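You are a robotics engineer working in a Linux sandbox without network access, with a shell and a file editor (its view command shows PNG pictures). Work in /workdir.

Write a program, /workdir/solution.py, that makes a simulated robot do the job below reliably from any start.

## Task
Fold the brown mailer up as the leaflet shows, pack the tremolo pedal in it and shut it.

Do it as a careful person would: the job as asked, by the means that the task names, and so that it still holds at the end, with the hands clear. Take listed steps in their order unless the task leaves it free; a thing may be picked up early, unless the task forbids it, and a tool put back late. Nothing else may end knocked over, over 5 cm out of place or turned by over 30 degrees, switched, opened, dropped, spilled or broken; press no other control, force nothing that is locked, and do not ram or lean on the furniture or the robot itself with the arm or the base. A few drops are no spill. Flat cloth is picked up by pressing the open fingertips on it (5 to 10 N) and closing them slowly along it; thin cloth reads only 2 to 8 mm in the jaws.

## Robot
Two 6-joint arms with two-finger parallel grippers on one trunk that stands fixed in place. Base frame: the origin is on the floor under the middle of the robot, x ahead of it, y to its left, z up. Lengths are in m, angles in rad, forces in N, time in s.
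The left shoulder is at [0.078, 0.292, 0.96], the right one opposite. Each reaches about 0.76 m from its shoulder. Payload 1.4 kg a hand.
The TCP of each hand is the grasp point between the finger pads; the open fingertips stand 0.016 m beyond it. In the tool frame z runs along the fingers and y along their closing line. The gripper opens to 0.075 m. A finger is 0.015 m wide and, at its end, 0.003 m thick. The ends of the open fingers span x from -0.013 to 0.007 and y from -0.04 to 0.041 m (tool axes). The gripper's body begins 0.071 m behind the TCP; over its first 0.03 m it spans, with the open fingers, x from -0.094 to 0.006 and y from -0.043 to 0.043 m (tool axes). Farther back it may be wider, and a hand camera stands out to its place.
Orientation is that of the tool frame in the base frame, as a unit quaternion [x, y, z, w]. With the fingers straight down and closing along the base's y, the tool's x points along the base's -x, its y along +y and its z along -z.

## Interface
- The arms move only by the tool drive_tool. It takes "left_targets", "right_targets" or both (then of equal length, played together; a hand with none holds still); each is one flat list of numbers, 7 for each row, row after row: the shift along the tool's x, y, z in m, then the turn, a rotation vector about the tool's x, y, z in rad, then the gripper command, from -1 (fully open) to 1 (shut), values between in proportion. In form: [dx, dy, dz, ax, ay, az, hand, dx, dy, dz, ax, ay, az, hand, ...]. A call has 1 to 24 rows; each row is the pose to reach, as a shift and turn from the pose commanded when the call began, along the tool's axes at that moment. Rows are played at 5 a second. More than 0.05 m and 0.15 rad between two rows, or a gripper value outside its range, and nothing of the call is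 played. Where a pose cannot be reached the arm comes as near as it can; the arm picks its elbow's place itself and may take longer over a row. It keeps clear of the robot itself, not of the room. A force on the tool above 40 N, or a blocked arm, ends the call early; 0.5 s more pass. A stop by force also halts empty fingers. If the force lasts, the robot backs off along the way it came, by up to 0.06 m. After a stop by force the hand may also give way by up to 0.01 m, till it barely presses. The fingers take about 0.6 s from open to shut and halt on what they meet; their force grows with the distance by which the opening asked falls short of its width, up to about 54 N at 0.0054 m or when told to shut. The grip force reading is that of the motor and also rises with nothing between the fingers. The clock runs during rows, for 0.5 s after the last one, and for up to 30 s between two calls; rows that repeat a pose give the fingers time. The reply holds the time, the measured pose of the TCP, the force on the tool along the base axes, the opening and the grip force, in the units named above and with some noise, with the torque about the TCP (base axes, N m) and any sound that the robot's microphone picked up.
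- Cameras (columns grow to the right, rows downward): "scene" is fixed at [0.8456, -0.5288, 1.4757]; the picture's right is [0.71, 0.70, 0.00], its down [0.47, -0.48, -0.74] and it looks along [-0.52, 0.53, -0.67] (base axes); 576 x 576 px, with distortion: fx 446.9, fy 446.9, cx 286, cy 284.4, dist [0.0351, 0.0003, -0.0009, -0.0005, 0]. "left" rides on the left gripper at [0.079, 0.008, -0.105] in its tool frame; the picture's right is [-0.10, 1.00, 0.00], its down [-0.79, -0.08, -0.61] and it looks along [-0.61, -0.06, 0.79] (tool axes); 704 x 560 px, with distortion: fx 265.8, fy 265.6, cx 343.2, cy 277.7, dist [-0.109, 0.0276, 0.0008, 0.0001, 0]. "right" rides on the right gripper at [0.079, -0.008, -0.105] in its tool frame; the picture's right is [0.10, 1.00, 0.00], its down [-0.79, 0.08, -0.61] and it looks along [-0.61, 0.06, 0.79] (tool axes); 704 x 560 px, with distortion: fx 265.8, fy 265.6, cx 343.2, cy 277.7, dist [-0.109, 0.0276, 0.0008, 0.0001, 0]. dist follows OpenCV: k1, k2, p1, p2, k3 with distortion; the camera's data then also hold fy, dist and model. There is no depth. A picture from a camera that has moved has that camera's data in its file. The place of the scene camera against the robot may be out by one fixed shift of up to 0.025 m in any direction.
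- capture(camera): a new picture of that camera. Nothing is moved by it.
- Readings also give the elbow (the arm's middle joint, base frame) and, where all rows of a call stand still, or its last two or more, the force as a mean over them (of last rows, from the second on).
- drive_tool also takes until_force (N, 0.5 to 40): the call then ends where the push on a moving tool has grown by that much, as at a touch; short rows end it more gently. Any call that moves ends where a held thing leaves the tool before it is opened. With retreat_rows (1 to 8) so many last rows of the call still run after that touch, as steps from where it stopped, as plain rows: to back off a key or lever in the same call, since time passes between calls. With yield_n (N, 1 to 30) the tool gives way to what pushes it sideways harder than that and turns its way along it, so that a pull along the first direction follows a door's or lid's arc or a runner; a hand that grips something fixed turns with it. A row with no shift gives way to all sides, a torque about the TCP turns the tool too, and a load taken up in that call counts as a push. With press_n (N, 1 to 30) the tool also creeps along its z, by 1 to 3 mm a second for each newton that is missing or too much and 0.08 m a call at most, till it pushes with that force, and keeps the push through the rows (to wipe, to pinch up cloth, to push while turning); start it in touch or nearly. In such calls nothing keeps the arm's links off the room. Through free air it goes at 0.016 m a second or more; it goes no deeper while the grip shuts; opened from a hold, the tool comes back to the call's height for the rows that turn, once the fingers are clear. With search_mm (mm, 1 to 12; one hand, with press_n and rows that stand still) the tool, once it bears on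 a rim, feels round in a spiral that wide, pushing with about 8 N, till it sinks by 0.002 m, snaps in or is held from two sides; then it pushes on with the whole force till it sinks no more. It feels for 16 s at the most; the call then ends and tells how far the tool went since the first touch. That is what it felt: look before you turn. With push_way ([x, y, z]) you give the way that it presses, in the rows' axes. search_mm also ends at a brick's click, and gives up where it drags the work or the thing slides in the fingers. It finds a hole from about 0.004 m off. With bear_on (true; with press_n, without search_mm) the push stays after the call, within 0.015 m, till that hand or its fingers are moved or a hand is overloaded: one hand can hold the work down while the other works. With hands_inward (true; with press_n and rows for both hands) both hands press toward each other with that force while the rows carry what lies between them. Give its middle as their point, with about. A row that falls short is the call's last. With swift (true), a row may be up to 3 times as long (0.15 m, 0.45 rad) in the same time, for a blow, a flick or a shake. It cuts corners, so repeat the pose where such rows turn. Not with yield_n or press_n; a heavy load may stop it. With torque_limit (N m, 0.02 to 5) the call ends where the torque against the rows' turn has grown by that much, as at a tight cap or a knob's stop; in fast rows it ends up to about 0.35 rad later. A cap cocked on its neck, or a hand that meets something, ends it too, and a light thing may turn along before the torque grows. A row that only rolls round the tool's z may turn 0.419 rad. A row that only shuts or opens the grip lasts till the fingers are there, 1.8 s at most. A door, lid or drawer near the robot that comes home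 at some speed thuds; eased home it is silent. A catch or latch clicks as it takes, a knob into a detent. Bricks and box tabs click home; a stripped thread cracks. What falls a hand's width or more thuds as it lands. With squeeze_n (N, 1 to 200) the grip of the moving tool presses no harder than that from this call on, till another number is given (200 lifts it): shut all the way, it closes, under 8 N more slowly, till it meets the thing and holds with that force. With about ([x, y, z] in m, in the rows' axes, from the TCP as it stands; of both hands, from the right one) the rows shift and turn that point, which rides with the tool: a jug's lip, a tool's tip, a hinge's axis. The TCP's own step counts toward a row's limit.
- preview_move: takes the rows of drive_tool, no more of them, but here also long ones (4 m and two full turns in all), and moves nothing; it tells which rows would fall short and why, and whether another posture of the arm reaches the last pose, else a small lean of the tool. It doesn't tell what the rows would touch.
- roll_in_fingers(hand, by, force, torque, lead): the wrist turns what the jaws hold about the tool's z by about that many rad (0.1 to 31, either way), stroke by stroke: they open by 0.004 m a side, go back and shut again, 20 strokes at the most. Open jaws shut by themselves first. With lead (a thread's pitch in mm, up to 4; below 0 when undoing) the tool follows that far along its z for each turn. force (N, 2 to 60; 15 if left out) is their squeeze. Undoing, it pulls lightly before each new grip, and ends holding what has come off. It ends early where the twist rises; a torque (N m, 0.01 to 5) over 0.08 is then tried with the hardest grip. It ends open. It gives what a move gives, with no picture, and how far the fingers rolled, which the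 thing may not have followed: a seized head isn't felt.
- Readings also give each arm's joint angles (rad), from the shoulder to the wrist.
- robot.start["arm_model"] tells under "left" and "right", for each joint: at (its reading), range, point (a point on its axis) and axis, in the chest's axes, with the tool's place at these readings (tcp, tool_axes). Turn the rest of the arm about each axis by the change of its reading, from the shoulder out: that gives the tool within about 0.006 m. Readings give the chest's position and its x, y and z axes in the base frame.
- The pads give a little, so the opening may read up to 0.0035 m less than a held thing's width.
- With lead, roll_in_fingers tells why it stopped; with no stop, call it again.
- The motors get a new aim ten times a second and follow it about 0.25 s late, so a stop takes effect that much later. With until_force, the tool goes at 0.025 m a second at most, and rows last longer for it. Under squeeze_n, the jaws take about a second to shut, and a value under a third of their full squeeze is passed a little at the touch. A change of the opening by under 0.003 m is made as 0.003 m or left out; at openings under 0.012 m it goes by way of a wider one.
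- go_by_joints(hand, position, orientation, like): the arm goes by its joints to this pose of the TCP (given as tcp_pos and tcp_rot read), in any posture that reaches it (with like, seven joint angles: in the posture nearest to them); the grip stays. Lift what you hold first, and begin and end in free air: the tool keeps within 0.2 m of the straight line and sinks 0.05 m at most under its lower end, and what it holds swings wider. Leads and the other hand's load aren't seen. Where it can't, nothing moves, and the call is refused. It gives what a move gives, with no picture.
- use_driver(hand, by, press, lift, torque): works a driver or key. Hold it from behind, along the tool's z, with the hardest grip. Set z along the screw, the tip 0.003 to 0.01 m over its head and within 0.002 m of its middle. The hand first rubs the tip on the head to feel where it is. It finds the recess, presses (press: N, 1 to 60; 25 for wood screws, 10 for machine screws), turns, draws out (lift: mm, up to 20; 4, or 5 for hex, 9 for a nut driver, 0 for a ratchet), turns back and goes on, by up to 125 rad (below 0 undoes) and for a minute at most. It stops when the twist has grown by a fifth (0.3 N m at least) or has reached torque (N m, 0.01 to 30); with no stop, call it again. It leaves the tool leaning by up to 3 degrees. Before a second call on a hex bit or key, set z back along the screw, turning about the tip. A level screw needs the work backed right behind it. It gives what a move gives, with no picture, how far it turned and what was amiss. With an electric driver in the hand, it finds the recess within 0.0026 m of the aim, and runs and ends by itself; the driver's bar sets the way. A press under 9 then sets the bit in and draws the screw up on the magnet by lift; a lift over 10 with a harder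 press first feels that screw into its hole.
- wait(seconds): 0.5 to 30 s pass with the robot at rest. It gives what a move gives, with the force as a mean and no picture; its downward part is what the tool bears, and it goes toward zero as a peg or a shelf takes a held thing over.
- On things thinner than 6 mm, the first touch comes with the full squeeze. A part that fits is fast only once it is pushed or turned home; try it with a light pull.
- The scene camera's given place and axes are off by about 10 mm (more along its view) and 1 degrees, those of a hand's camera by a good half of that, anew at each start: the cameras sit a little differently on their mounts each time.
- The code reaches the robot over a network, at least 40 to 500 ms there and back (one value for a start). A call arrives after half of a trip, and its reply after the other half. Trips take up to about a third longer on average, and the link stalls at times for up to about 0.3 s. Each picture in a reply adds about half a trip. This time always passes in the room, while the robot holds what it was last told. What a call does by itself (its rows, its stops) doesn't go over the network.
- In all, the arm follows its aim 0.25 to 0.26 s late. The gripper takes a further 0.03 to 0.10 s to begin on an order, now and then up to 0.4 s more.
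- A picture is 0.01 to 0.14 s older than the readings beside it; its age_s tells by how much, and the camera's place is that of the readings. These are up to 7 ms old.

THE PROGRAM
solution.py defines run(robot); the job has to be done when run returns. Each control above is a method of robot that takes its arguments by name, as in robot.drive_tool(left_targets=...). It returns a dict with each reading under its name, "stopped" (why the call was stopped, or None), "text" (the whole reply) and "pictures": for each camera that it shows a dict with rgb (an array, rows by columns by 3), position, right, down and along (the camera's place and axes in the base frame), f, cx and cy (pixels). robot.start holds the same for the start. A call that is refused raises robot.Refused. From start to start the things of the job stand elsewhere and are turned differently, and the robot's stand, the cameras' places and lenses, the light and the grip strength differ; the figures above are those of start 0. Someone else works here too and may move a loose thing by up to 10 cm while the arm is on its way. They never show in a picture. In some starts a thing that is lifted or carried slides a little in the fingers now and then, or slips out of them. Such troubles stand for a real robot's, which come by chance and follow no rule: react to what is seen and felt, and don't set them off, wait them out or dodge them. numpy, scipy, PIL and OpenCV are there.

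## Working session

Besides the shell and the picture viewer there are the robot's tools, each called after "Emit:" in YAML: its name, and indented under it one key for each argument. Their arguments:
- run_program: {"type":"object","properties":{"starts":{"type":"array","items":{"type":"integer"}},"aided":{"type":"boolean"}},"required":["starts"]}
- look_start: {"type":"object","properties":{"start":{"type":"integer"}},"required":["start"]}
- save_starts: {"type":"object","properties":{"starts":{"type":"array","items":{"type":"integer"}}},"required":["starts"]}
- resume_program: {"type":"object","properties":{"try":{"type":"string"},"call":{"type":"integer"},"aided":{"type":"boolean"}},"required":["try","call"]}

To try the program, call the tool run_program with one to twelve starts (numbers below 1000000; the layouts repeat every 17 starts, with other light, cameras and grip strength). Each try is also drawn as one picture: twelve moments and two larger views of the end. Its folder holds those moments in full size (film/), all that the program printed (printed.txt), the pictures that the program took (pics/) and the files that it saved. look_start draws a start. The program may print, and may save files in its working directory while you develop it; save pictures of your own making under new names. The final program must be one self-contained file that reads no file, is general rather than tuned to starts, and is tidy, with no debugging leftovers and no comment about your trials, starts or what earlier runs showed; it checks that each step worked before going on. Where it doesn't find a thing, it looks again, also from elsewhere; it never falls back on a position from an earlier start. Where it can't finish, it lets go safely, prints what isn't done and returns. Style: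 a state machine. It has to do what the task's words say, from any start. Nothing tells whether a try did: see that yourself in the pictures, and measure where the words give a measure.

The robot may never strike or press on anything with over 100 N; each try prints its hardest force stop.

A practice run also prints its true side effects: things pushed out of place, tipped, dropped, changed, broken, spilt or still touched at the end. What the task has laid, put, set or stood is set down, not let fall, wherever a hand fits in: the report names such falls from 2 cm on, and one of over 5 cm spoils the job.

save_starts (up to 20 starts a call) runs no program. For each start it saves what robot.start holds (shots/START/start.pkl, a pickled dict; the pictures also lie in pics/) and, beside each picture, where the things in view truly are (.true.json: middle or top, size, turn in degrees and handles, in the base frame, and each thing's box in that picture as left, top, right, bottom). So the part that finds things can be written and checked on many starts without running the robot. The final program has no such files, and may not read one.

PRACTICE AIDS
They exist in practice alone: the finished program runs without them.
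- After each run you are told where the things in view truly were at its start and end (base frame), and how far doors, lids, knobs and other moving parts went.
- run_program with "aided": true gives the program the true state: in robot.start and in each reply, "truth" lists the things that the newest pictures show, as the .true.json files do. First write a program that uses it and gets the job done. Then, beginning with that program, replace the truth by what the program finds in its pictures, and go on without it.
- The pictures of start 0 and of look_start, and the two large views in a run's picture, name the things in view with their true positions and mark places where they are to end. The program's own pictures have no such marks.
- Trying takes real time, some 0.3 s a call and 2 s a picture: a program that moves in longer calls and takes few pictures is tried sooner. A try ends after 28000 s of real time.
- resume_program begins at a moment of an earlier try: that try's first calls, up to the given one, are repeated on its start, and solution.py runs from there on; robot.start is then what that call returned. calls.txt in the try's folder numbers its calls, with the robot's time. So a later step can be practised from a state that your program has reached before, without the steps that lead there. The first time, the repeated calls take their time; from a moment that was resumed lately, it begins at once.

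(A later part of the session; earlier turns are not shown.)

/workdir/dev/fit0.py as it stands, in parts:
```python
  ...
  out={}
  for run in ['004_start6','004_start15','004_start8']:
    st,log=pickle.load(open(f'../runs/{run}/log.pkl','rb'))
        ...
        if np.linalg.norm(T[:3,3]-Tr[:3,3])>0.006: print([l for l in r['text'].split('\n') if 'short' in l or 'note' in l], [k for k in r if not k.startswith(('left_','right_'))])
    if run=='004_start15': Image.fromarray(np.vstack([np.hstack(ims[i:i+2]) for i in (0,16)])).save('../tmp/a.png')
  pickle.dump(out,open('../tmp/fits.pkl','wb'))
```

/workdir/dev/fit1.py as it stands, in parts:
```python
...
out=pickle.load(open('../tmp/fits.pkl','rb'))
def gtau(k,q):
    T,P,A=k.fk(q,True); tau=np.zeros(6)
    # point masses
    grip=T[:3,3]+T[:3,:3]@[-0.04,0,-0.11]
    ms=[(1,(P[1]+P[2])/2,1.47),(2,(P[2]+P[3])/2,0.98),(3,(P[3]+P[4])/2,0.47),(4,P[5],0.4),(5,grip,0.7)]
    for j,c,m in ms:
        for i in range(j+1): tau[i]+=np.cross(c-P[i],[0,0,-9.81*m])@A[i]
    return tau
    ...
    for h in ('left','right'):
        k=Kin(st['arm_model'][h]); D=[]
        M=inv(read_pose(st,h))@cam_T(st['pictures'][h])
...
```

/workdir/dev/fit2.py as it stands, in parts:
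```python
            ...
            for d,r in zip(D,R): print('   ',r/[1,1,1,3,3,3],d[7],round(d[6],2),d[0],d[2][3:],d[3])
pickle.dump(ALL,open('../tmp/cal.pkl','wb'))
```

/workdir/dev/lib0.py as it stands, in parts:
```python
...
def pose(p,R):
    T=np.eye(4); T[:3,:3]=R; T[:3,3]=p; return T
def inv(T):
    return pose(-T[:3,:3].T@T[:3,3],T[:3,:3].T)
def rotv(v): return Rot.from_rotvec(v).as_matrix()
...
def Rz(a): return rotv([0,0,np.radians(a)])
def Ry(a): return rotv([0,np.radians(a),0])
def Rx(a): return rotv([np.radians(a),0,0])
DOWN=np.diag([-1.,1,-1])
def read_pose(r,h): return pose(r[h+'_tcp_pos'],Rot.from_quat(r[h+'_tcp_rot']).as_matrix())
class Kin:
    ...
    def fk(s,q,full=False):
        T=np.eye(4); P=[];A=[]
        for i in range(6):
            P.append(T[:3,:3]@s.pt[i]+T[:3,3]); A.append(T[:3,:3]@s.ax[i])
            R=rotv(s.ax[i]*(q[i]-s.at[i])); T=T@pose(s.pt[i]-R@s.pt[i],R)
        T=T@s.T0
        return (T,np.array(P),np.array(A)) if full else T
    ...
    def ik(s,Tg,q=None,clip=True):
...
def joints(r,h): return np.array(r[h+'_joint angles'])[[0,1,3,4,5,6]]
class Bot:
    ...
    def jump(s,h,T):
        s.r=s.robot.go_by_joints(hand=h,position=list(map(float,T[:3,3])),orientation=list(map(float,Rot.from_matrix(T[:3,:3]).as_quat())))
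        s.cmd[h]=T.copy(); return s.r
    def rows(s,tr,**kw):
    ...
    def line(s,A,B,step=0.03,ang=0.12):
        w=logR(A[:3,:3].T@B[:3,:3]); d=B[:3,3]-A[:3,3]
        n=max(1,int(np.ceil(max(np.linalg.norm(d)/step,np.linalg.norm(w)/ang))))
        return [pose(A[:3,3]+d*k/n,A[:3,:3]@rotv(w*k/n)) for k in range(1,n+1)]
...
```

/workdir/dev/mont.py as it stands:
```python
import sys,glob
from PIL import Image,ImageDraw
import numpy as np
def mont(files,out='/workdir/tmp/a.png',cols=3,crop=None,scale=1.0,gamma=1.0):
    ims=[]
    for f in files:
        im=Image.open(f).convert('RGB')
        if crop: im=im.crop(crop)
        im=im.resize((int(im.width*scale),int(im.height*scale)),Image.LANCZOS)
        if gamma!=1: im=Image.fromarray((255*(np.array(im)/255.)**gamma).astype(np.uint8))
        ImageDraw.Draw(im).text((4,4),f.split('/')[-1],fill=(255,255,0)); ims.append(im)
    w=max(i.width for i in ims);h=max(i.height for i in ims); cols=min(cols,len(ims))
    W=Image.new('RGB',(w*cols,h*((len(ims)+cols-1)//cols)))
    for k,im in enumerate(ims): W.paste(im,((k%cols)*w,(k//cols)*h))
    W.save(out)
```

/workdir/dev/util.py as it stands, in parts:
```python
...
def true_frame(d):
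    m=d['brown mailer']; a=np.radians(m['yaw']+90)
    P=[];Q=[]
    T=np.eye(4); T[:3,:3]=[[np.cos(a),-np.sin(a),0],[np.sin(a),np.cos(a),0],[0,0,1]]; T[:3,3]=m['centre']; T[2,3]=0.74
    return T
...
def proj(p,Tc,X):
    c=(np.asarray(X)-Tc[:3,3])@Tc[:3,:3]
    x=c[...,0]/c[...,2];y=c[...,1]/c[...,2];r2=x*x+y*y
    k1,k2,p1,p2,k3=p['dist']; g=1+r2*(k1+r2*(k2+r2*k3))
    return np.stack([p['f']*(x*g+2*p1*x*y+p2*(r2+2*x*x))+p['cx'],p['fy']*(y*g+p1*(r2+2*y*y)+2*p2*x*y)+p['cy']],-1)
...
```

Emit:
resume_program:
  try: "005_start15"
  call: 1

```text
start 15: the program ran to its end; ended at 26 s after 24 calls; force stops 0; side effects: none; picture: runs/007_start15/film.png
truly, at the start (base frame, m): brown mailer middle [0.38, 0.055, 0.741], turned -80.0 degrees; tremolo pedal middle [0.605, -0.161, 0.756], turned 73.0 degrees; brown mailer inside top [0.384, 0.055, 0.743], turned -80.0 degrees; brown mailer left front ear middle [0.29, 0.141, 0.741], turned to -0.0 degrees (shut 90.0, open 0.0); brown mailer left outer wall middle [0.361, 0.166, 0.741], turned to -0.0 degrees (shut 90.0, open 0.0); brown mailer front wall middle [0.306, 0.042, 0.741], turned to 0.0 degrees (shut 90.0, open 0.0); brown mailer right front ear middle [0.324, -0.056, 0.741], turned to -0.0 degrees (shut 90.0, open 0.0); brown mailer left wall top middle [0.355, 0.198, 0.741], turned to -0.0 degrees (shut 90.0, open 0.0); brown mailer right inner wall middle [0.41, -0.119, 0.741], turned to -0.0 degrees (shut 90.0, open 0.0); brown mailer right wall top middle [0.404, -0.088, 0.741], turned to -0.0 degrees (shut 90.0, open 0.0); brown mailer right outer wall middle [0.399, -0.056, 0.741], turned to -0.0 degrees (shut 90.0, open 0.0); brown mailer left inner wall middle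 [0.35, 0.229, 0.741], turned to -0.0 degrees (shut 90.0, open 0.0); brown mailer left back ear middle [0.436, 0.166, 0.741], turned to 0.0 degrees (shut 90.0, open 0.0); brown mailer back wall middle [0.454, 0.068, 0.741], turned to -0.0 degrees (shut 90.0, open 0.0); brown mailer right back ear middle [0.469, -0.031, 0.741], turned to 0.0 degrees (shut 90.0, open 0.0); brown mailer left lid wing middle [0.511, 0.172, 0.741], turned to 0.0 degrees (shut 90.0, open 0.0)
truly, at the end (base frame, m): brown mailer middle [0.38, 0.055, 0.741], turned -80.0 degrees; tremolo pedal middle [0.605, -0.161, 0.756], turned 73.0 degrees; brown mailer inside top [0.384, 0.055, 0.743], turned -80.0 degrees; brown mailer back wall middle [0.454, 0.068, 0.741], turned to -0.0 degrees (shut 90.0, open 0.0); brown mailer right outer wall middle [0.399, -0.056, 0.741], turned to -0.0 degrees (shut 90.0, open 0.0); brown mailer front wall middle [0.306, 0.042, 0.741], turned to 0.0 degrees (shut 90.0, open 0.0); brown mailer right back ear middle [0.469, -0.031, 0.741], turned to 0.0 degrees (shut 90.0, open 0.0); brown mailer left back ear middle [0.436, 0.166, 0.741], turned to 0.0 degrees (shut 90.0, open 0.0); brown mailer left outer wall middle [0.361, 0.166, 0.741], turned to -0.0 degrees (shut 90.0, open 0.0); brown mailer left wall top middle [0.355, 0.198, 0.741], turned to -0.0 degrees (shut 90.0, open 0.0); brown mailer right front ear middle [0.324, -0.056, 0.741], turned to -0.0 degrees (shut 90.0, open 0.0); brown mailer right wall top middle [0.404, -0.088, 0.741], turned to -0.0 degrees (shut 90.0, open 0.0); brown mailer left inner wall middle [0.35, 0.229, 0.741], turned to -0.0 degrees (shut 90.0, open 0.0); brown mailer lid middle [0.527, 0.08, 0.741], turned to -0.0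 degrees (shut 90.0, open 0.0); brown mailer right lid wing middle [0.542, -0.011, 0.741], turned to 0.0 degrees (shut 90.0, open 0.0); brown mailer left front ear middle [0.29, 0.141, 0.741], turned to -0.0 degrees (shut 90.0, open 0.0)
truly, parts that move: brown mailer left front ear turns from 90 (shut) to 0 (open) degrees: -0 at the start, -0 to -0 on the way, -0 at the end; brown mailer left outer wall turns from 90 (shut) to 0 (open) degrees: -0 at the start, -0 to -0 on the way, -0 at the end; brown mailer front wall turns from 90 (shut) to 0 (open) degrees: 0 at the start, 0 to 0 on the way, 0 at the end; brown mailer right front ear turns from 90 (shut) to 0 (open) degrees: -0 at the start, -0 to -0 on the way, -0 at the end; brown mailer left wall top turns from 90 (shut) to 0 (open) degrees: -0 at the start, -0 to -0 on the way, -0 at the end; brown mailer right inner wall turns from 90 (shut) to 0 (open) degrees: -0 at the start, -0 to -0 on the way, -0 at the end; brown mailer right wall top turns from 90 (shut) to 0 (open) degrees: -0 at the start, -0 to -0 on the way, -0 at the end; brown mailer right outer wall turns from 90 (shut) to 0 (open) degrees: -0 at the start, -0 to -0 on the way, -0 at the end
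```

```bash
cd /workdir/dev; python3 -c "
from mont import *
f=sorted(glob.glob('../runs/007_start15/pics/*left.png'))[-7:]
mont(f[:5]+f[6:],crop=(0,130,400,500),scale=1.5,gamma=0.55)"
```

```text
(no output)
```

View /workdir/tmp/a.png

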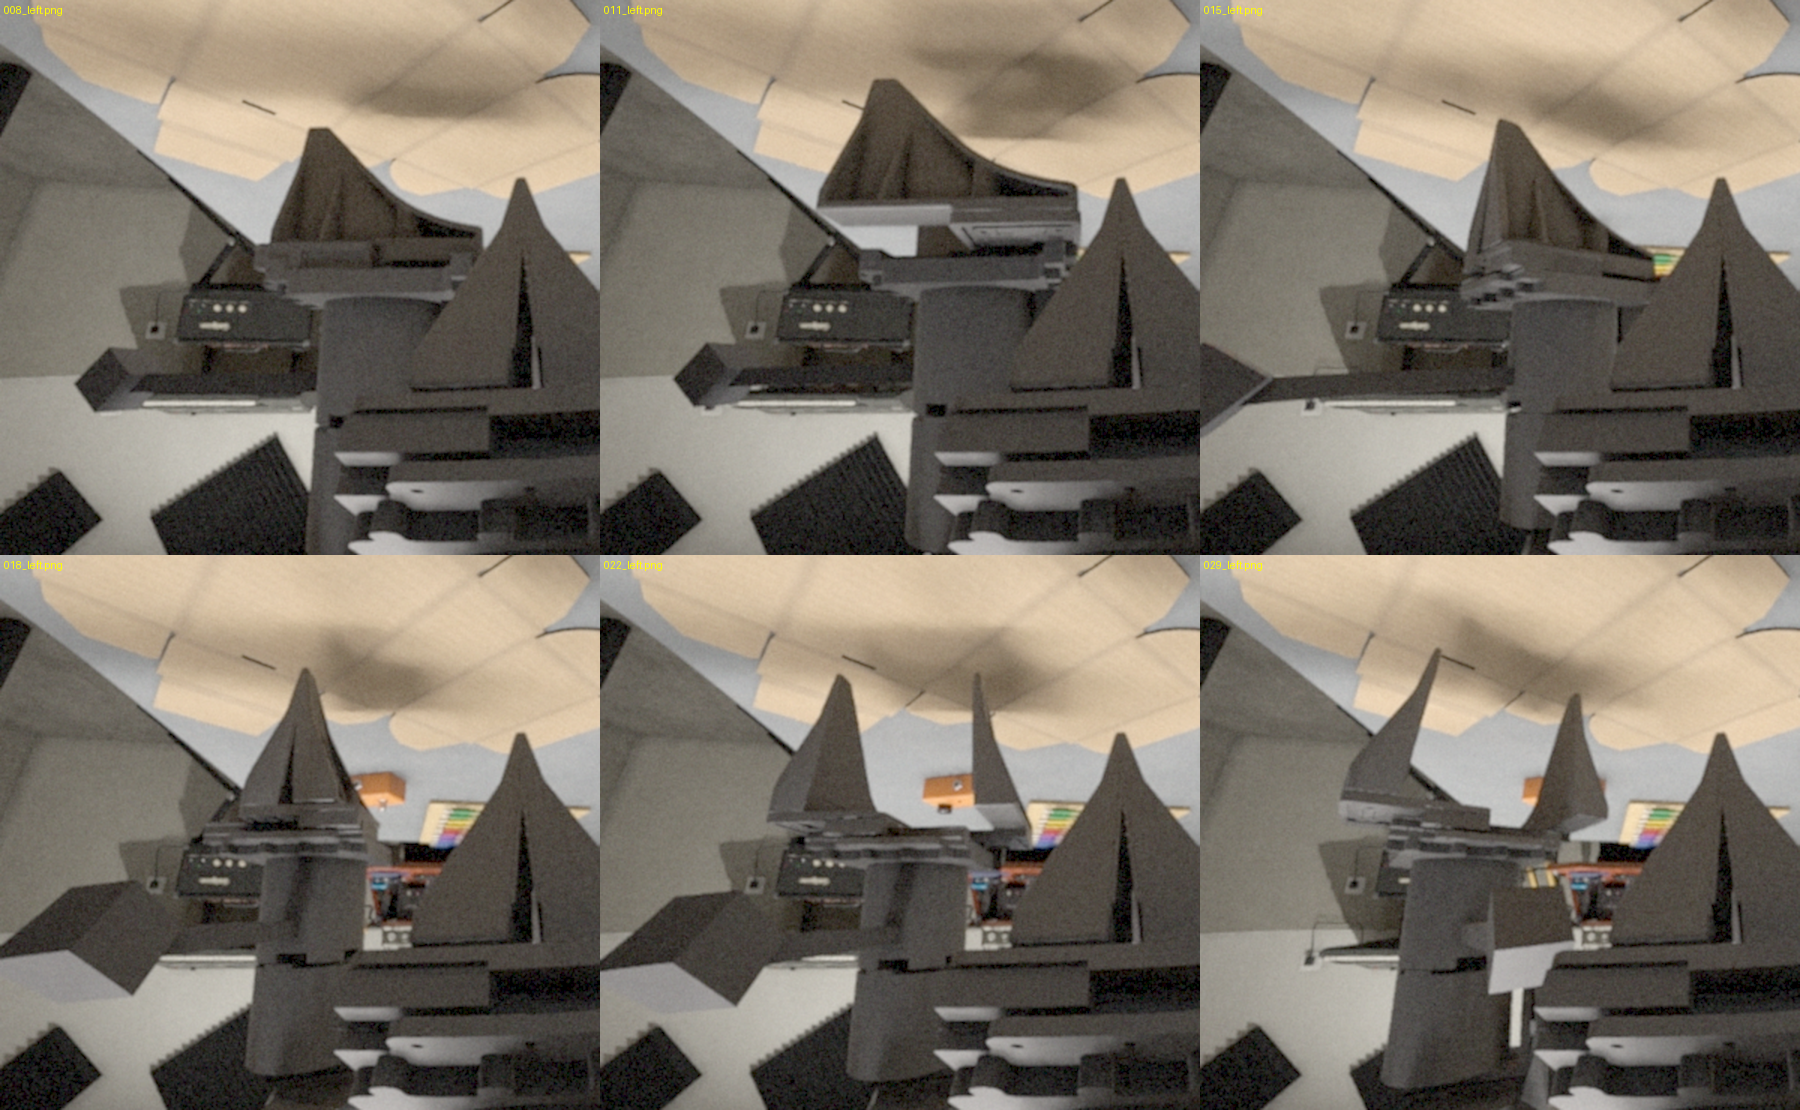

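```bash
cd /workdir/dev; cat > fing.py <<'E'
from util import *
from lib0 import *
exec(open('fit1.py').read().split('def gtau')[1].split('for run')[0].join(['def gtau','']))
ALL=pickle.load(open('../tmp/cal.pkl','rb'))
st,log=pickle.load(open('../runs/007_start15/log.pkl','rb'))
st0,_=pickle.load(open('../runs/004_start15/log.pkl','rb'))
def tool(h,r):
    x,M,D=ALL['004_start15',h]; k=Kin(st0['arm_model'][h]); q=k.ik(read_pose(r,h),joints(r,h),clip=False)[0]
    T=pose([x[12],x[13],0],rotv([0,0,x[14]]))@k.fk(q+x[:6]+x[15:21]*gtau(k,q))
    return T,T@M@pose(x[6:9],rotv(x[9:12]))
ims=[]
for i,pl,off in ((0,'x',0),(1,'x',0.0375),(5,'y',0),(6,'y',0)):
    r,p=log[i]; T,_=tool('right',r); _,C=tool('left',r)
    Tc=inv(T)@C; print(Tc[:3,3])
    res=0.00025
    a=np.arange(-0.11,0.11,res); z=np.arange(-0.13,0.03,res); Z,A=np.meshgrid(z,a,indexing='ij')
    X=np.stack([A,A*0+off,Z],-1) if pl=='x' else np.stack([A*0+off,A,Z],-1)
    px=proj(p,Tc,X).astype(np.float32); im=cv2.remap(p['rgb'],px[...,0],px[...,1],cv2.INTER_CUBIC)
    im=(255*(im/255.)**0.5).astype(np.uint8)
    for v in range(-110,111,10):
        c=int((v+110)*4); cv2.line(im,(c,0),(c,639),(255,0,0) if v==0 else (0,160,255),1) if v%20==0 else None
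        if v%20==0: cv2.putText(im,str(v),(c,12),0,0.4,(0,0,255))
    for v in range(-120,31,20):
        c=int((v+130)*4); cv2.line(im,(0,c),(879,c),(255,0,0) if v==0 else (0,160,255),1); cv2.putText(im,str(v),(0,c),0,0.4,(0,0,255))
    ims.append(im)
Image.fromarray(np.vstack([np.hstack(ims[:2]),np.hstack(ims[2:])])).save('../tmp/a.png')
E
python3 fing.py
```

```text
[-0.0860217   0.20572706 -0.11415865]
[-0.0881401   0.20579212 -0.11754733]
[ 0.21359854 -0.05119773 -0.11621449]
[ 0.2133632  -0.05271958 -0.11634819]
```

View /workdir/tmp/a.png

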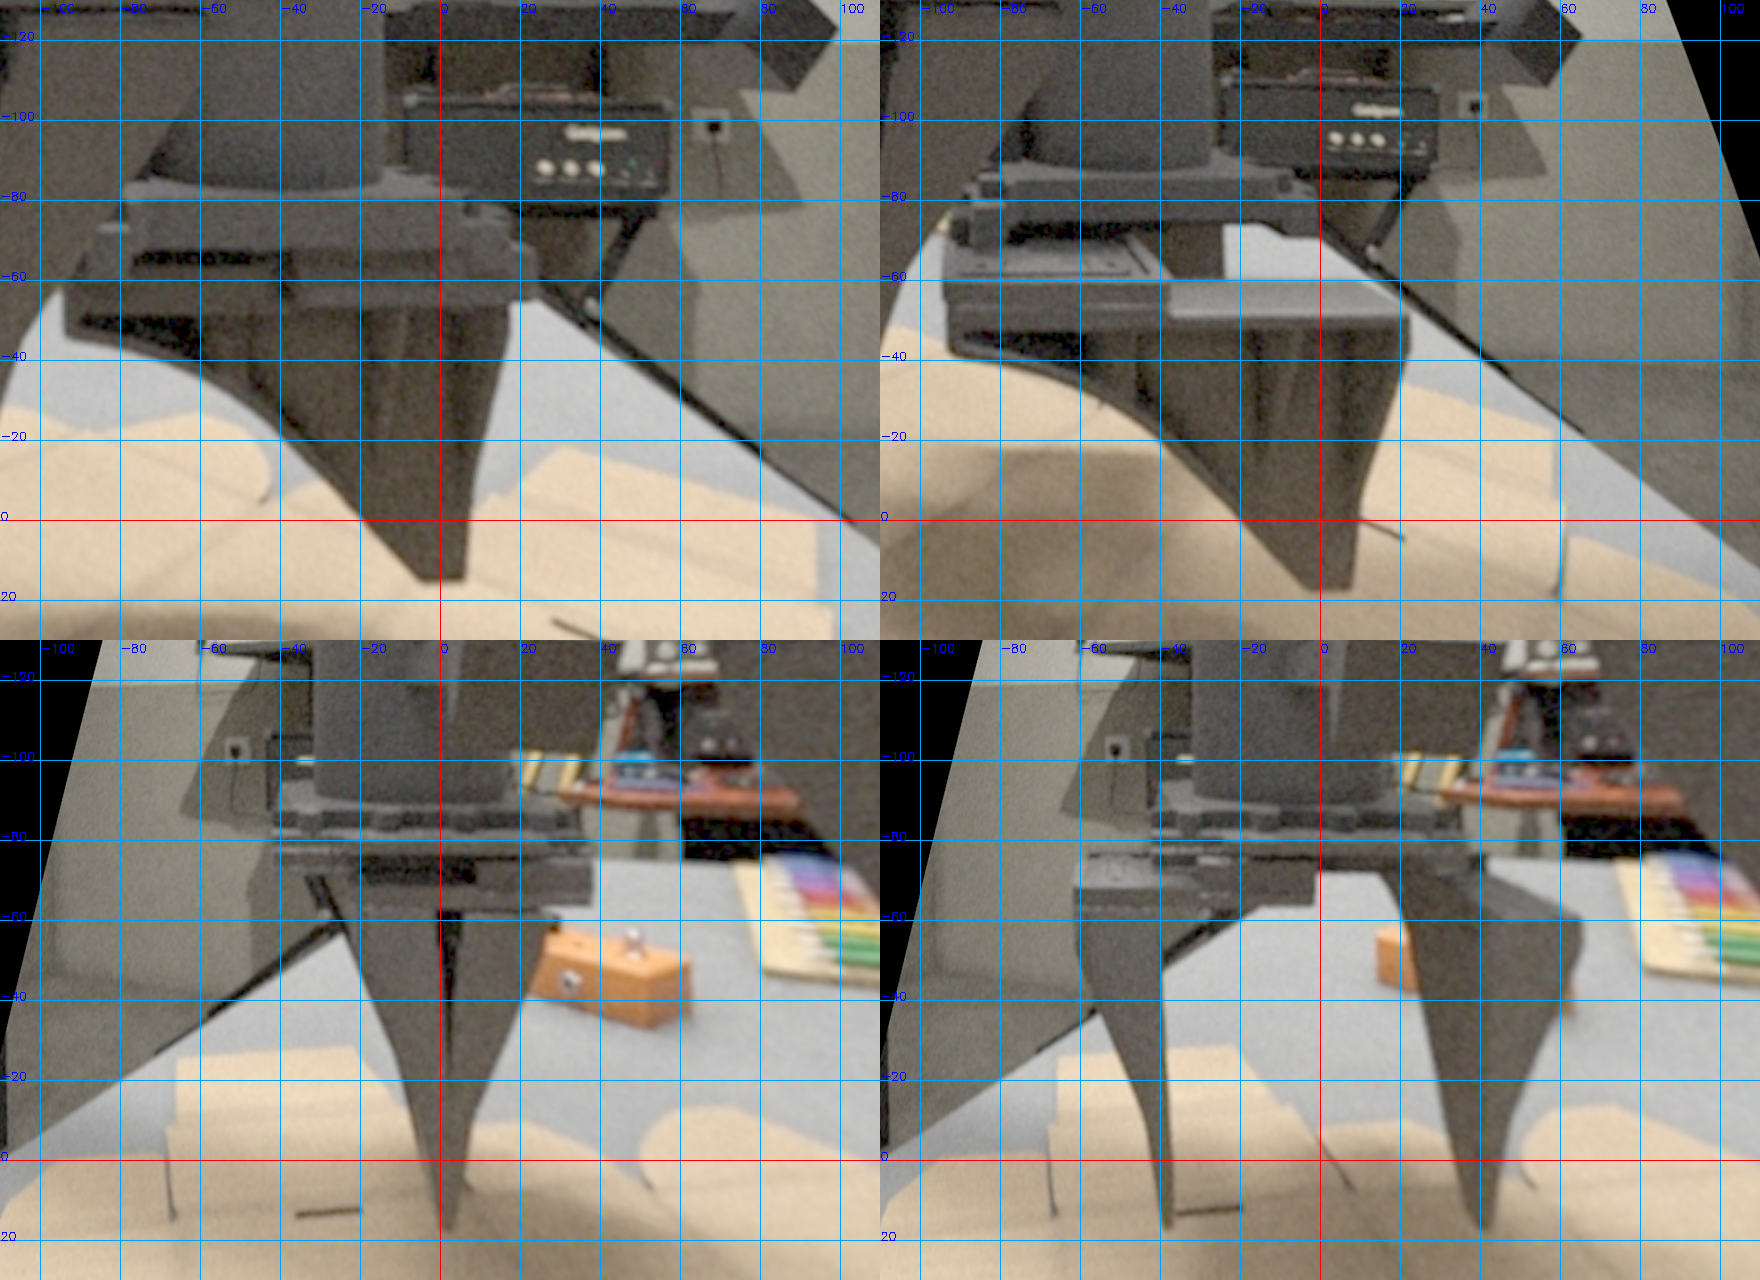

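```bash
cd /workdir/dev; cat > exp.py <<'E'
from lib0 import *
from util import true_frame
exec(open('/workdir/dev/fit1.py').read().split('def gtau')[1].split('for run')[0].join(['def gtau','']))
SH={'front wall':'F','back wall':'B','lid':'L','tuck flap':'T'}
for s in ('left','right'):
    for n,a in (('front ear','fe'),('back ear','be'),('outer wall','o'),('wall top','t'),('inner wall','i'),('lid wing','w')): SH[s+' '+n]=s[0]+a
TIP=np.array([0.001,0,0.016])
def ori(yaw=0,pitch=0,roll=0): return Rz(yaw)@Ry(pitch)@Rx(roll)@DOWN
def lean(yaw,du=0,dv=0):
    "hand turned by yaw, its body leaning by du deg toward +u and dv toward +v"
    return rotv(np.radians([-dv,du,0]))@Rz(yaw)@DOWN
class X(Bot):
    def __init__(s,robot,run='004_start15'):
        super().__init__(robot)
        s.cal=pickle.load(open('/workdir/tmp/cal.pkl','rb')); s.run=run
        st0,_=pickle.load(open(f'/workdir/runs/{run}/log.pkl','rb'))
        s.kin={h:Kin(st0['arm_model'][h]) for h in s.cmd}
        s.M=true_frame({t['name']:t for t in st0['truth']}); s.M0=s.M.copy()
        s.q={h:joints(s.r,h) for h in s.cmd}
        s.goal={h:s.where(h,True) for h in s.cmd}
        s.f=open('log.txt','w'); s.n=0
    def refresh(s):
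        d={t['name']:t for t in s.r['truth']}; s.M=true_frame(d); s.goal={h:s.where(h,True) for h in s.cmd}
    def B(s,h):
        x=s.cal[s.run,h][0]; return pose([x[12],x[13],0],rotv([0,0,x[14]]))
    def where(s,h,cmd=False):
        x=s.cal[s.run,h][0]; k=s.kin[h]; q=k.ik(s.cmd[h] if cmd else read_pose(s.r,h),joints(s.r,h),clip=False)[0]
        T=inv(s.M)@s.B(h)@k.fk(q+x[:6]+x[15:21]*gtau(k,q))
        return pose(T[:3,3]+T[:3,:3]@TIP,T[:3,:3])
    def tocmd(s,h,P):
        x=s.cal[s.run,h][0]; k=s.kin[h]
        T=inv(s.B(h))@s.M@pose(P[:3,3]-P[:3,:3]@TIP,P[:3,:3])
        q,e1,e2=k.ik(T,s.q[h],clip=False); q=q-x[:6]-x[15:21]*gtau(k,q); s.q[h]=q
        if (q<k.rng[:,0]).any() or (q>k.rng[:,1]).any() or e1>1e-3: print('LIMIT',h,q.round(2),file=s.f)
        return k.fk(q)
    def go(s,tag='',step=15,ang=0.1,hold=0,kw={},**ways):
        "ways: hand -> list of (p_mm,R,g)"
        tr={}
        for h,w in ways.items():
            L=[]; A=s.goal[h]; g=s.grip[h]; R=A[:3,:3]
            for it in w:
                p=it[0]; R=it[1] if len(it)>1 and it[1] is not None else R; g=it[2] if len(it)>2 else g
                Bp=pose(np.array(p,float)/1000,R); L+=[(s.tocmd(h,P),g) for P in s.line(A,Bp,step/1000,ang)]; A=Bp
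            s.goal[h]=A; tr[h]=L+[L[-1]]*hold
        s.rows(tr,**kw)
        if s.r['stopped'] or 'short' in s.r['text']:
            print('!!',s.r['stopped'],[l for l in s.r['text'].split('\n') if 'short' in l],file=s.f)
            for h in ways: s.cmd[h]=read_pose(s.r,h); s.goal[h]=s.where(h,True)
        s.show(tag,list(ways))
    def jumpto(s,h,p,R):
        P=pose(np.array(p,float)/1000,R); s.jump(h,s.tocmd(h,P)); s.goal[h]=P
    def ang(s):
        return {SH[t['name'][13:]]:t['now'] for t in s.r['truth'] if t['name'][13:] in SH}
    def show(s,tag='',hands=()):
        d={t['name']:t for t in s.r['truth']}; o=''
        if 'brown mailer' in d:
            m=d['brown mailer']; D=inv(s.M0)@true_frame(d)
            o='box(%d %d %d y%d t%d)'%(round(D[0,3]*1000),round(D[1,3]*1000),round(m['centre'][2]*1000-741),round(np.degrees(np.arctan2(D[1,0],D[0,0]))),m['tilt'])
        for h in hands:
            o+=' %s%s F%s w%.0f'%(h[0].upper(),np.round(s.where(h)[:3,3]*1000,1).tolist(),np.round(s.M[:3,:3].T@s.r[h+'_wrist_force']).astype(int).tolist(),s.r[h+'_width']*1000)
        snd=[l for l in s.r['text'].split('\n') if 'sound' in l or 'heard' in l]
        print(tag,o,' '.join('%s%d'%(k,round(v)) for k,v in sorted(s.ang().items()) if abs(v)>1),*snd,file=s.f); s.f.flush()
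    def snap(s,*cams):
        for c in cams: r=s.robot.capture(camera=c); s.r=dict(s.r,truth=r['truth'])
E
cat > ../solution.py <<'E'
import sys; sys.path.insert(0,'/workdir/dev')
from exp import *
def run(robot):
    b=X(robot)
    b.jumpto('left',[0,20,80],lean(0,0,25)); b.jumpto('right',[25,-220,60],lean(0,0,-25))
    b.go('shut',left=[([0,20,30],None,1)],right=[([25,-215,15],None,1)],hold=2)
    b.snap('right')
    for z in (8,4,0,-4,-8): b.go('press%d'%z,left=[([0,20,z],)],step=5)
    for z in (6,3,0,-2): b.go('down%d'%z,right=[([25,-215,z],)],step=5)
    for v in (-209,-206,-203,-200): b.go('in%d'%v,right=[([25,v,-2],)],step=3)
    b.snap('right')
    for z,v in ((2,-200),(6,-200),(10,-199),(15,-198),(20,-195),(30,-188),(40,-178),(50,-160)): b.go('up',right=[([25,v,z],)],step=4)
    b.snap('right','scene')
    b.go('back',right=[([25,-230,60],)])
    robot.wait(seconds=3); b.go('back',right=[([25,-230,60],)])
E
```

```text
(no output)
```

Emit:
run_program:
  starts: [15]
  aided: true

```text
start 15: the program ran to its end; ended at 33 s after 31 calls; force stops 0; side effects: pedal box is still touched; picture: runs/008_start15/film.png
truly, at the start (base frame, m): brown mailer middle [0.38, 0.055, 0.741], turned -80.0 degrees; tremolo pedal middle [0.605, -0.161, 0.756], turned 73.0 degrees; brown mailer inside top [0.384, 0.055, 0.743], turned -80.0 degrees; brown mailer left front ear middle [0.29, 0.141, 0.741], turned to -0.0 degrees (shut 90.0, open 0.0); brown mailer left outer wall middle [0.361, 0.166, 0.741], turned to -0.0 degrees (shut 90.0, open 0.0); brown mailer front wall middle [0.306, 0.042, 0.741], turned to 0.0 degrees (shut 90.0, open 0.0); brown mailer right front ear middle [0.324, -0.056, 0.741], turned to -0.0 degrees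 (shut 90.0, open 0.0); brown mailer left wall top middle [0.355, 0.198, 0.741], turned to -0.0 degrees (shut 90.0, open 0.0); brown mailer right inner wall middle [0.41, -0.119, 0.741], turned to -0.0 degrees (shut 90.0, open 0.0); brown mailer right wall top middle [0.404, -0.088, 0.741], turned to -0.0 degrees (shut 90.0, open 0.0); brown mailer right outer wall middle [0.399, -0.056, 0.741], turned to -0.0 degrees (shut 90.0, open 0.0); brown mailer left inner wall middle [0.35, 0.229, 0.741], turned to -0.0 degrees (shut 90.0, open 0.0); brown mailer left back ear middle [0.436, 0.166, 0.741], turned to 0.0 degrees (shut 90.0, open 0.0); brown mailer back wall middle [0.454, 0.068, 0.741], turned to -0.0 degrees (shut 90.0, open 0.0); brown mailer right back ear middle [0.469, -0.031, 0.741], turned to 0.0 degrees (shut 90.0, open 0.0); brown mailer left lid wing middle [0.511, 0.172, 0.741], turned to 0.0 degrees (shut 90.0, open 0.0)
truly, at the end (base frame, m): brown mailer middle [0.38, 0.054, 0.741], turned -80.0 degrees; tremolo pedal middle [0.605, -0.161, 0.756], turned 73.0 degrees; brown mailer inside top [0.384, 0.054, 0.743], turned -80.0 degrees; brown mailer back wall middle [0.454, 0.067, 0.741], turned to 0.0 degrees (shut 90.0, open 0.0); brown mailer front wall middle [0.306, 0.041, 0.741], turned to 0.0 degrees (shut 90.0, open 0.0); brown mailer left outer wall middle [0.361, 0.165, 0.741], turned to 0.0 degrees (shut 90.0, open 0.0); brown mailer right inner wall middle [0.41, -0.12, 0.742], turned to -0.0 degrees (shut 90.0, open 0.0); brown mailer left back ear middle [0.436, 0.165, 0.742], turned to 0.0 degrees (shut 90.0, open 0.0); brown mailer left front ear middle [0.29, 0.14, 0.742], turned to 0.0 degrees (shut 90.0, open 0.0); brown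 mailer left wall top middle [0.355, 0.197, 0.742], turned to -0.0 degrees (shut 90.0, open 0.0); brown mailer right wall top middle [0.404, -0.089, 0.742], turned to -0.0 degrees (shut 90.0, open 0.0); brown mailer right outer wall middle [0.399, -0.057, 0.741], turned to 0.0 degrees (shut 90.0, open 0.0); brown mailer right back ear middle [0.47, -0.032, 0.742], turned to 0.0 degrees (shut 90.0, open 0.0); brown mailer right front ear middle [0.324, -0.057, 0.742], turned to 0.0 degrees (shut 90.0, open 0.0); brown mailer left inner wall middle [0.35, 0.228, 0.742], turned to -0.0 degrees (shut 90.0, open 0.0); brown mailer lid middle [0.527, 0.079, 0.742], turned to -0.0 degrees (shut 90.0, open 0.0)
truly, parts that move: brown mailer left front ear turns from 90 (shut) to 0 (open) degrees: -0 at the start, -0 to -0 on the way, 0 at the end; brown mailer left outer wall turns from 90 (shut) to 0 (open) degrees: -0 at the start, -0 to -0 on the way, 0 at the end; brown mailer front wall turns from 90 (shut) to 0 (open) degrees: 0 at the start, 0 to 0 on the way, 0 at the end; brown mailer right front ear turns from 90 (shut) to 0 (open) degrees: -0 at the start, -0 to -0 on the way, 0 at the end; brown mailer left wall top turns from 90 (shut) to 0 (open) degrees: -0 at the start, -0 to -0 on the way, -0 at the end; brown mailer right inner wall turns from 90 (shut) to 0 (open) degrees: -0 at the start, -0 to -0 on the way, -0 at the end; brown mailer right wall top turns from 90 (shut) to 0 (open) degrees: -0 at the start, -0 to -0 on the way, -0 at the end; brown mailer right outer wall turns from 90 (shut) to 0 (open) degrees: -0 at the start, -0 to -0 on the way, 0 at the end
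```

```bash
cd /workdir/dev; cat > v.sh <<'E'
#!/bin/bash
# v.sh [n pics] [scale] : log and montage of the newest run
R=$(ls -td /workdir/runs/*/ | head -1); N=${1:-4}; S=${2:-1.0}; C=${3:-2}
cat $R/log.txt 2>/dev/null; cd /workdir/dev
python3 -c "
from mont import *
f=sorted(glob.glob('$R/pics/*.png'),key=lambda s:int(s.split('/')[-1].split('_')[0]))[-$N:]
mont(f,scale=$S,cols=$C,gamma=0.8)"
E
chmod +x v.sh; ./v.sh
```

```text
shut box(0 0 0 y0 t0) L[-1.2, 20.3, 30.8] F[-1, 0, 1] w0 R[24.5, -215.7, 16.1] F[-1, 0, 1] w0 
press8 box(0 0 0 y0 t0) L[-1.1, 20.6, 9.5] F[0, 0, 0] w0 
press4 box(0 0 0 y0 t0) L[-1.0, 20.1, 4.6] F[-1, 0, 0] w0 
press0 box(0 0 0 y0 t0) L[-1.2, 20.0, 3.0] F[-1, 2, 7] w0 
press-4 box(0 0 0 y0 t0) L[-1.6, 19.5, 2.3] F[-1, 6, 13] w0 
press-8 box(0 0 0 y0 t0) L[-2.2, 19.4, 1.3] F[0, 8, 20] w0 
down6 box(0 0 0 y0 t0) R[24.4, -215.3, 7.1] F[-1, 1, 0] w0 
down3 box(0 0 0 y0 t0) R[24.7, -215.4, 4.2] F[-3, -1, 1] w0 
down0 box(0 0 0 y0 t0) R[24.4, -215.4, 0.9] F[0, 0, 1] w0 
down-2 box(0 0 0 y0 t0) R[25.0, -215.4, -0.7] F[0, 0, 1] w0 
in-209 box(0 0 0 y0 t0) R[24.2, -209.7, -1.6] F[2, -1, 1] w0 
in-206 box(0 -1 0 y0 t0) R[24.1, -206.8, -1.4] F[-1, 0, 1] w0 
in-203 box(0 -1 0 y0 t0) R[24.6, -204.2, -1.1] F[0, 0, 1] w0 
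in-200 box(0 -1 0 y0 t0) R[25.1, -203.6, -1.9] F[-1, -2, 1] w0 
up box(0 -1 0 y0 t0) R[24.5, -203.6, -0.6] F[2, -2, -1] w0 
up box(0 -1 0 y0 t0) R[24.7, -202.7, 2.9] F[0, 0, -2] w0 
up box(0 -1 0 y0 t0) R[24.6, -200.5, 6.7] F[0, -1, -1] w0 
up box(0 -1 0 y0 t0) R[24.5, -199.3, 12.5] F[-1, 0, 0] w0 
up box(0 -1 0 y0 t0) R[24.4, -196.2, 17.7] F[-2, -1, 0] w0 
up box(0 -1 0 y0 t0) R[25.0, -190.1, 28.3] F[3, -1, 0] w0 
up box(0 -1 0 y0 t0) R[25.6, -179.3, 37.8] F[2, 0, -1] w0 
up box(0 -1 0 y0 t0) R[24.9, -160.8, 47.5] F[1, 0, 0] w0 
back box(0 -1 0 y0 t0) R[25.1, -231.2, 58.4] F[2, 0, -1] w0 
back box(0 -1 0 y0 t0) R[25.1, -231.0, 58.5] F[0, 0, -1] w0 
```

View /workdir/tmp/a.png

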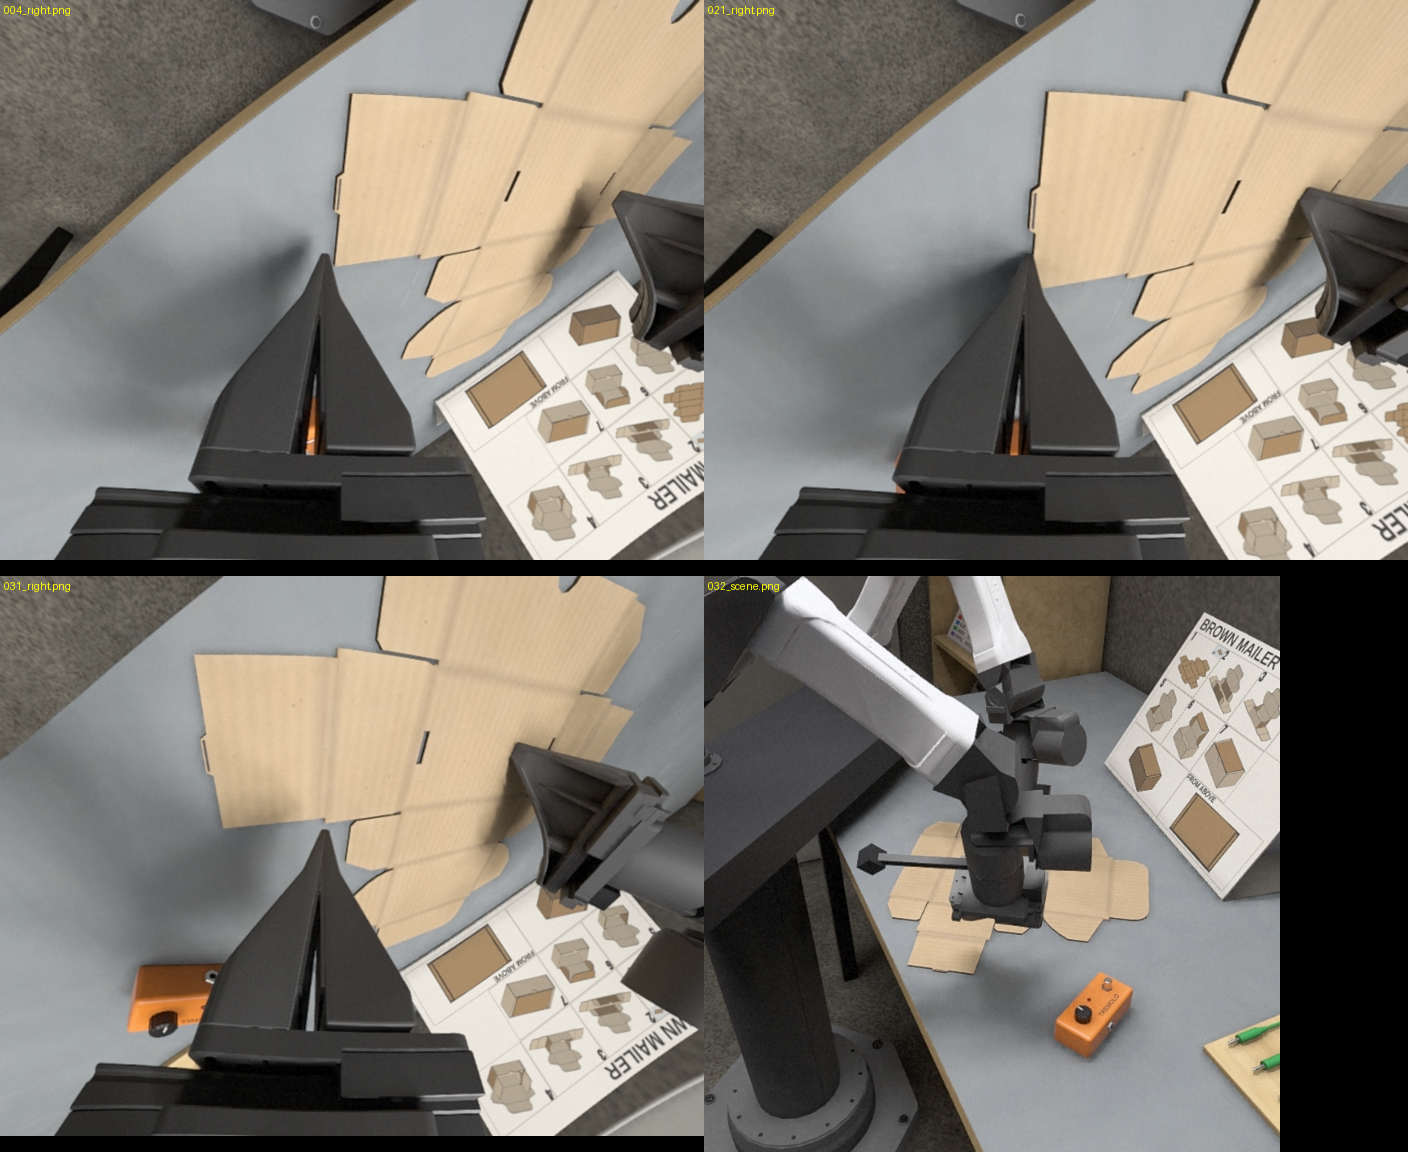

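```bash
cd /workdir/dev; cat > ../solution.py <<'E'
import sys; sys.path.insert(0,'/workdir/dev')
from exp import *
def run(robot):
    b=X(robot)
    b.go('x',right=[([25,-215,0],lean(0,0,-25),1)])
    for z in (-3,-5,-7): b.go('down%d'%z,right=[([25,-215,z],)],step=5)
    for v in (-208,-204,-200,-196): b.go('in%d'%v,right=[([25,v,-6],)],step=3)
    b.snap('right')
    for z,v in ((-3,-196),(0,-196),(3,-196),(6,-196),(10,-196),(15,-195),(20,-193),(30,-186),(40,-176),(50,-160)): b.go('up',right=[([25,v,z],)],step=4)
    b.snap('right')
    b.go('back',right=[([25,-230,60],)])
    robot.wait(seconds=3); b.go('back',right=[([25,-230,60],)])
E
sed -n 10,14p ../runs/008_start15/calls.txt
```

```text
10 10.7 s drive_tool
11 11.5 s drive_tool
12 12.3 s drive_tool
13 13.1 s drive_tool
14 14.3 s drive_tool
```

Emit:
resume_program:
  try: "008_start15"
  call: 12
  aided: true

```text
start 15: the program ran to its end; ended at 38 s after 23 calls; force stops 0; side effects: pedal box is still touched; picture: runs/009_start15/film.png
truly, at the start (base frame, m): brown mailer middle [0.38, 0.055, 0.741], turned -80.0 degrees; tremolo pedal middle [0.605, -0.161, 0.756], turned 73.0 degrees; brown mailer inside top [0.384, 0.055, 0.743], turned -80.0 degrees; brown mailer left front ear middle [0.29, 0.141, 0.741], turned to -0.0 degrees (shut 90.0, open 0.0); brown mailer left outer wall middle [0.361, 0.166, 0.741], turned to -0.0 degrees (shut 90.0, open 0.0); brown mailer front wall middle [0.306, 0.042, 0.741], turned to 0.0 degrees (shut 90.0, open 0.0); brown mailer right front ear middle [0.324, -0.056, 0.741], turned to -0.0 degrees (shut 90.0, open 0.0); brown mailer left wall top middle [0.355, 0.198, 0.741], turned to -0.0 degrees (shut 90.0, open 0.0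); brown mailer right inner wall middle [0.41, -0.119, 0.741], turned to -0.0 degrees (shut 90.0, open 0.0); brown mailer right wall top middle [0.404, -0.088, 0.741], turned to -0.0 degrees (shut 90.0, open 0.0); brown mailer right outer wall middle [0.399, -0.056, 0.741], turned to -0.0 degrees (shut 90.0, open 0.0); brown mailer left inner wall middle [0.35, 0.229, 0.741], turned to -0.0 degrees (shut 90.0, open 0.0); brown mailer left back ear middle [0.436, 0.166, 0.741], turned to 0.0 degrees (shut 90.0, open 0.0); brown mailer back wall middle [0.454, 0.068, 0.741], turned to -0.0 degrees (shut 90.0, open 0.0); brown mailer right back ear middle [0.469, -0.031, 0.741], turned to 0.0 degrees (shut 90.0, open 0.0); brown mailer left lid wing middle [0.511, 0.172, 0.741], turned to 0.0 degrees (shut 90.0, open 0.0)
truly, at the end (base frame, m): brown mailer middle [0.38, 0.054, 0.741], turned -80.0 degrees; tremolo pedal middle [0.605, -0.161, 0.756], turned 73.0 degrees; brown mailer inside top [0.384, 0.054, 0.743], turned -80.0 degrees; brown mailer back wall middle [0.454, 0.066, 0.741], turned to 0.0 degrees (shut 90.0, open 0.0); brown mailer front wall middle [0.306, 0.041, 0.741], turned to 0.0 degrees (shut 90.0, open 0.0); brown mailer left outer wall middle [0.361, 0.164, 0.741], turned to 0.0 degrees (shut 90.0, open 0.0); brown mailer right inner wall middle [0.41, -0.12, 0.743], turned to 1.1 degrees (shut 90.0, open 0.0); brown mailer left back ear middle [0.436, 0.165, 0.742], turned to 0.0 degrees (shut 90.0, open 0.0); brown mailer left front ear middle [0.29, 0.14, 0.742], turned to 0.0 degrees (shut 90.0, open 0.0); brown mailer left wall top middle [0.355, 0.196, 0.742], turned to -0.0 degrees (shut 90.0, open 0.0); brown mailer right wall top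 middle [0.404, -0.089, 0.742], turned to 1.3 degrees (shut 90.0, open 0.0); brown mailer right outer wall middle [0.399, -0.057, 0.742], turned to 0.4 degrees (shut 90.0, open 0.0); brown mailer right back ear middle [0.47, -0.032, 0.742], turned to 0.0 degrees (shut 90.0, open 0.0); brown mailer right front ear middle [0.324, -0.057, 0.742], turned to 0.0 degrees (shut 90.0, open 0.0); brown mailer left inner wall middle [0.35, 0.227, 0.742], turned to -0.0 degrees (shut 90.0, open 0.0); brown mailer lid middle [0.527, 0.079, 0.742], turned to -0.0 degrees (shut 90.0, open 0.0)
truly, parts that move: brown mailer left front ear turns from 90 (shut) to 0 (open) degrees: -0 at the start, -0 to -0 on the way, 0 at the end; brown mailer left outer wall turns from 90 (shut) to 0 (open) degrees: -0 at the start, -0 to -0 on the way, 0 at the end; brown mailer front wall turns from 90 (shut) to 0 (open) degrees: 0 at the start, 0 to 0 on the way, 0 at the end; brown mailer right front ear turns from 90 (shut) to 0 (open) degrees: -0 at the start, -0 to -0 on the way, 0 at the end; brown mailer left wall top turns from 90 (shut) to 0 (open) degrees: -0 at the start, -0 to -0 on the way, -0 at the end; brown mailer right inner wall turns from 90 (shut) to 0 (open) degrees: -0 at the start, -0 to 1.1 on the way, 1.1 at the end; brown mailer right wall top turns from 90 (shut) to 0 (open) degrees: -0 at the start, -0 to 1.3 on the way, 1.3 at the end; brown mailer right outer wall turns from 90 (shut) to 0 (open) degrees: -0 at the start, -0 to 1.5 on the way, 0.4 at the end
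```

```bash
cd /workdir/dev; ./v.sh 2
```

```text
x box(0 0 0 y0 t0) R[24.3, -215.3, -0.8] F[-1, 0, 0] w0 
down-3 box(0 -1 0 y0 t0) R[24.8, -215.0, -2.4] F[-2, 0, 3] w0 
down-5 box(0 -1 0 y0 t0) R[24.7, -214.8, -2.8] F[-1, -2, 6] w0 
down-7 box(0 -1 0 y0 t0) R[24.5, -214.5, -2.9] F[-1, -2, 6] w0 
in-208 box(0 -1 0 y0 t0) R[24.0, -213.3, -2.7] F[1, -6, 11] w0 
in-204 box(0 -1 0 y0 t0) R[23.9, -212.5, -2.7] F[0, -8, 12] w0 
in-200 box(0 -1 0 y0 t0) R[23.9, -212.2, -3.0] F[1, -10, 14] w0 
in-196 box(0 -1 0 y0 t0) R[23.4, -211.1, -3.2] F[2, -12, 16] w0 
up box(0 -1 0 y0 t0) R[24.0, -209.3, -2.9] F[2, -9, 11] w0 
up box(0 -1 0 y0 t0) R[24.1, -203.2, -1.3] F[0, -2, 1] w0 
up box(0 -1 0 y0 t0) R[24.5, -203.3, -1.2] F[0, -4, -1] w0 
up box(0 -1 0 y0 t0) R[24.6, -203.3, -0.2] F[0, -2, -1] w0 
up box(0 -1 0 y0 t0) R[24.8, -203.1, 3.1] F[-1, -2, -1] w0 ro2
up box(0 -1 0 y0 t0) R[24.8, -196.4, 10.3] F[0, 0, 0] w0 ri1 rt1
up box(0 -1 0 y0 t0) R[25.6, -194.7, 15.5] F[0, 1, -1] w0 ri1 rt1
up box(0 -1 0 y0 t0) R[26.2, -187.7, 26.8] F[2, 0, -1] w0 ri1 rt1
up box(0 -1 0 y0 t0) R[25.5, -177.1, 36.7] F[2, 0, 0] w0 ri1 rt1
up box(0 -1 0 y0 t0) R[25.2, -160.2, 46.6] F[0, 1, -2] w0 ri1 rt1
back box(0 -1 0 y0 t0) R[25.3, -229.9, 56.7] F[-1, 1, 0] w0 ri1 rt1
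back box(0 -1 0 y0 t0) R[25.6, -230.0, 57.1] F[0, 0, 0] w0 ri1 rt1
```

```bash
cd /workdir/dev; cat >> exp.py <<'E'
def touch(b,h,p,R,g,z0=6,F=3.5):
    "go down in steps at p (tip middle); returns the z of the read tip at touch"
    z=z0
    b.go('pre',**{h:[([p[0],p[1],p[2]+z+12],R,g),([p[0],p[1],p[2]+z],)]},hold=1)
    for i in range(12):
        z-=2; b.go('t',**{h:[([p[0],p[1],p[2]+z],)]},hold=1)
        w=b.where(h)[2,3]*1000
        if w-(p[2]+z)>2.2: return w
    return w
E
cat > ../solution.py <<'E'
import sys; sys.path.insert(0,'/workdir/dev')
from exp import *
def lift(b,e,n,R,w,off,push=7,speed=4):
    e=np.array(e,float);n=np.array(n,float); g=1-2*w/75
    o=R@np.array(off,float)
    p=e-4*n-o; p[2]=-o[2]-2
    b.go('app',right=[(p+[0,0,30],R,g)])
    z=touch(b,'right',p,R,g)
    p[2]=z-0.5
    b.go('in',right=[(p+n*(4+push),)],step=4,hold=1)
    b.go('up',right=[(p+n*(4+push)+[0,0,12],)],step=speed)
    b.go('up',right=[(p+n*(4+push+3)+[0,0,22],)],step=speed)
    b.snap('right')
    b.go('out',right=[(p-n*10+[0,0,22],),(p-n*10+[0,0,60],)])
def run(robot):
    b=X(robot); b.refresh()
    lift(b,[25,-204,0],[0,1,0],lean(0,0,-15),60,[0,-30,0])
    lift(b,[68,-123,0],[0,1,0],lean(0,0,-25),60,[0,-30,0],speed=12)
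    lift(b,[157,-121,0],[0,1,0],lean(0,0,-5),0,[0,2,0],speed=12)
    lift(b,[-68,-123,0],[0,1,0],lean(-90,0,-4),0,[6,0,0],speed=12)
E
```

```text
(no output)
```

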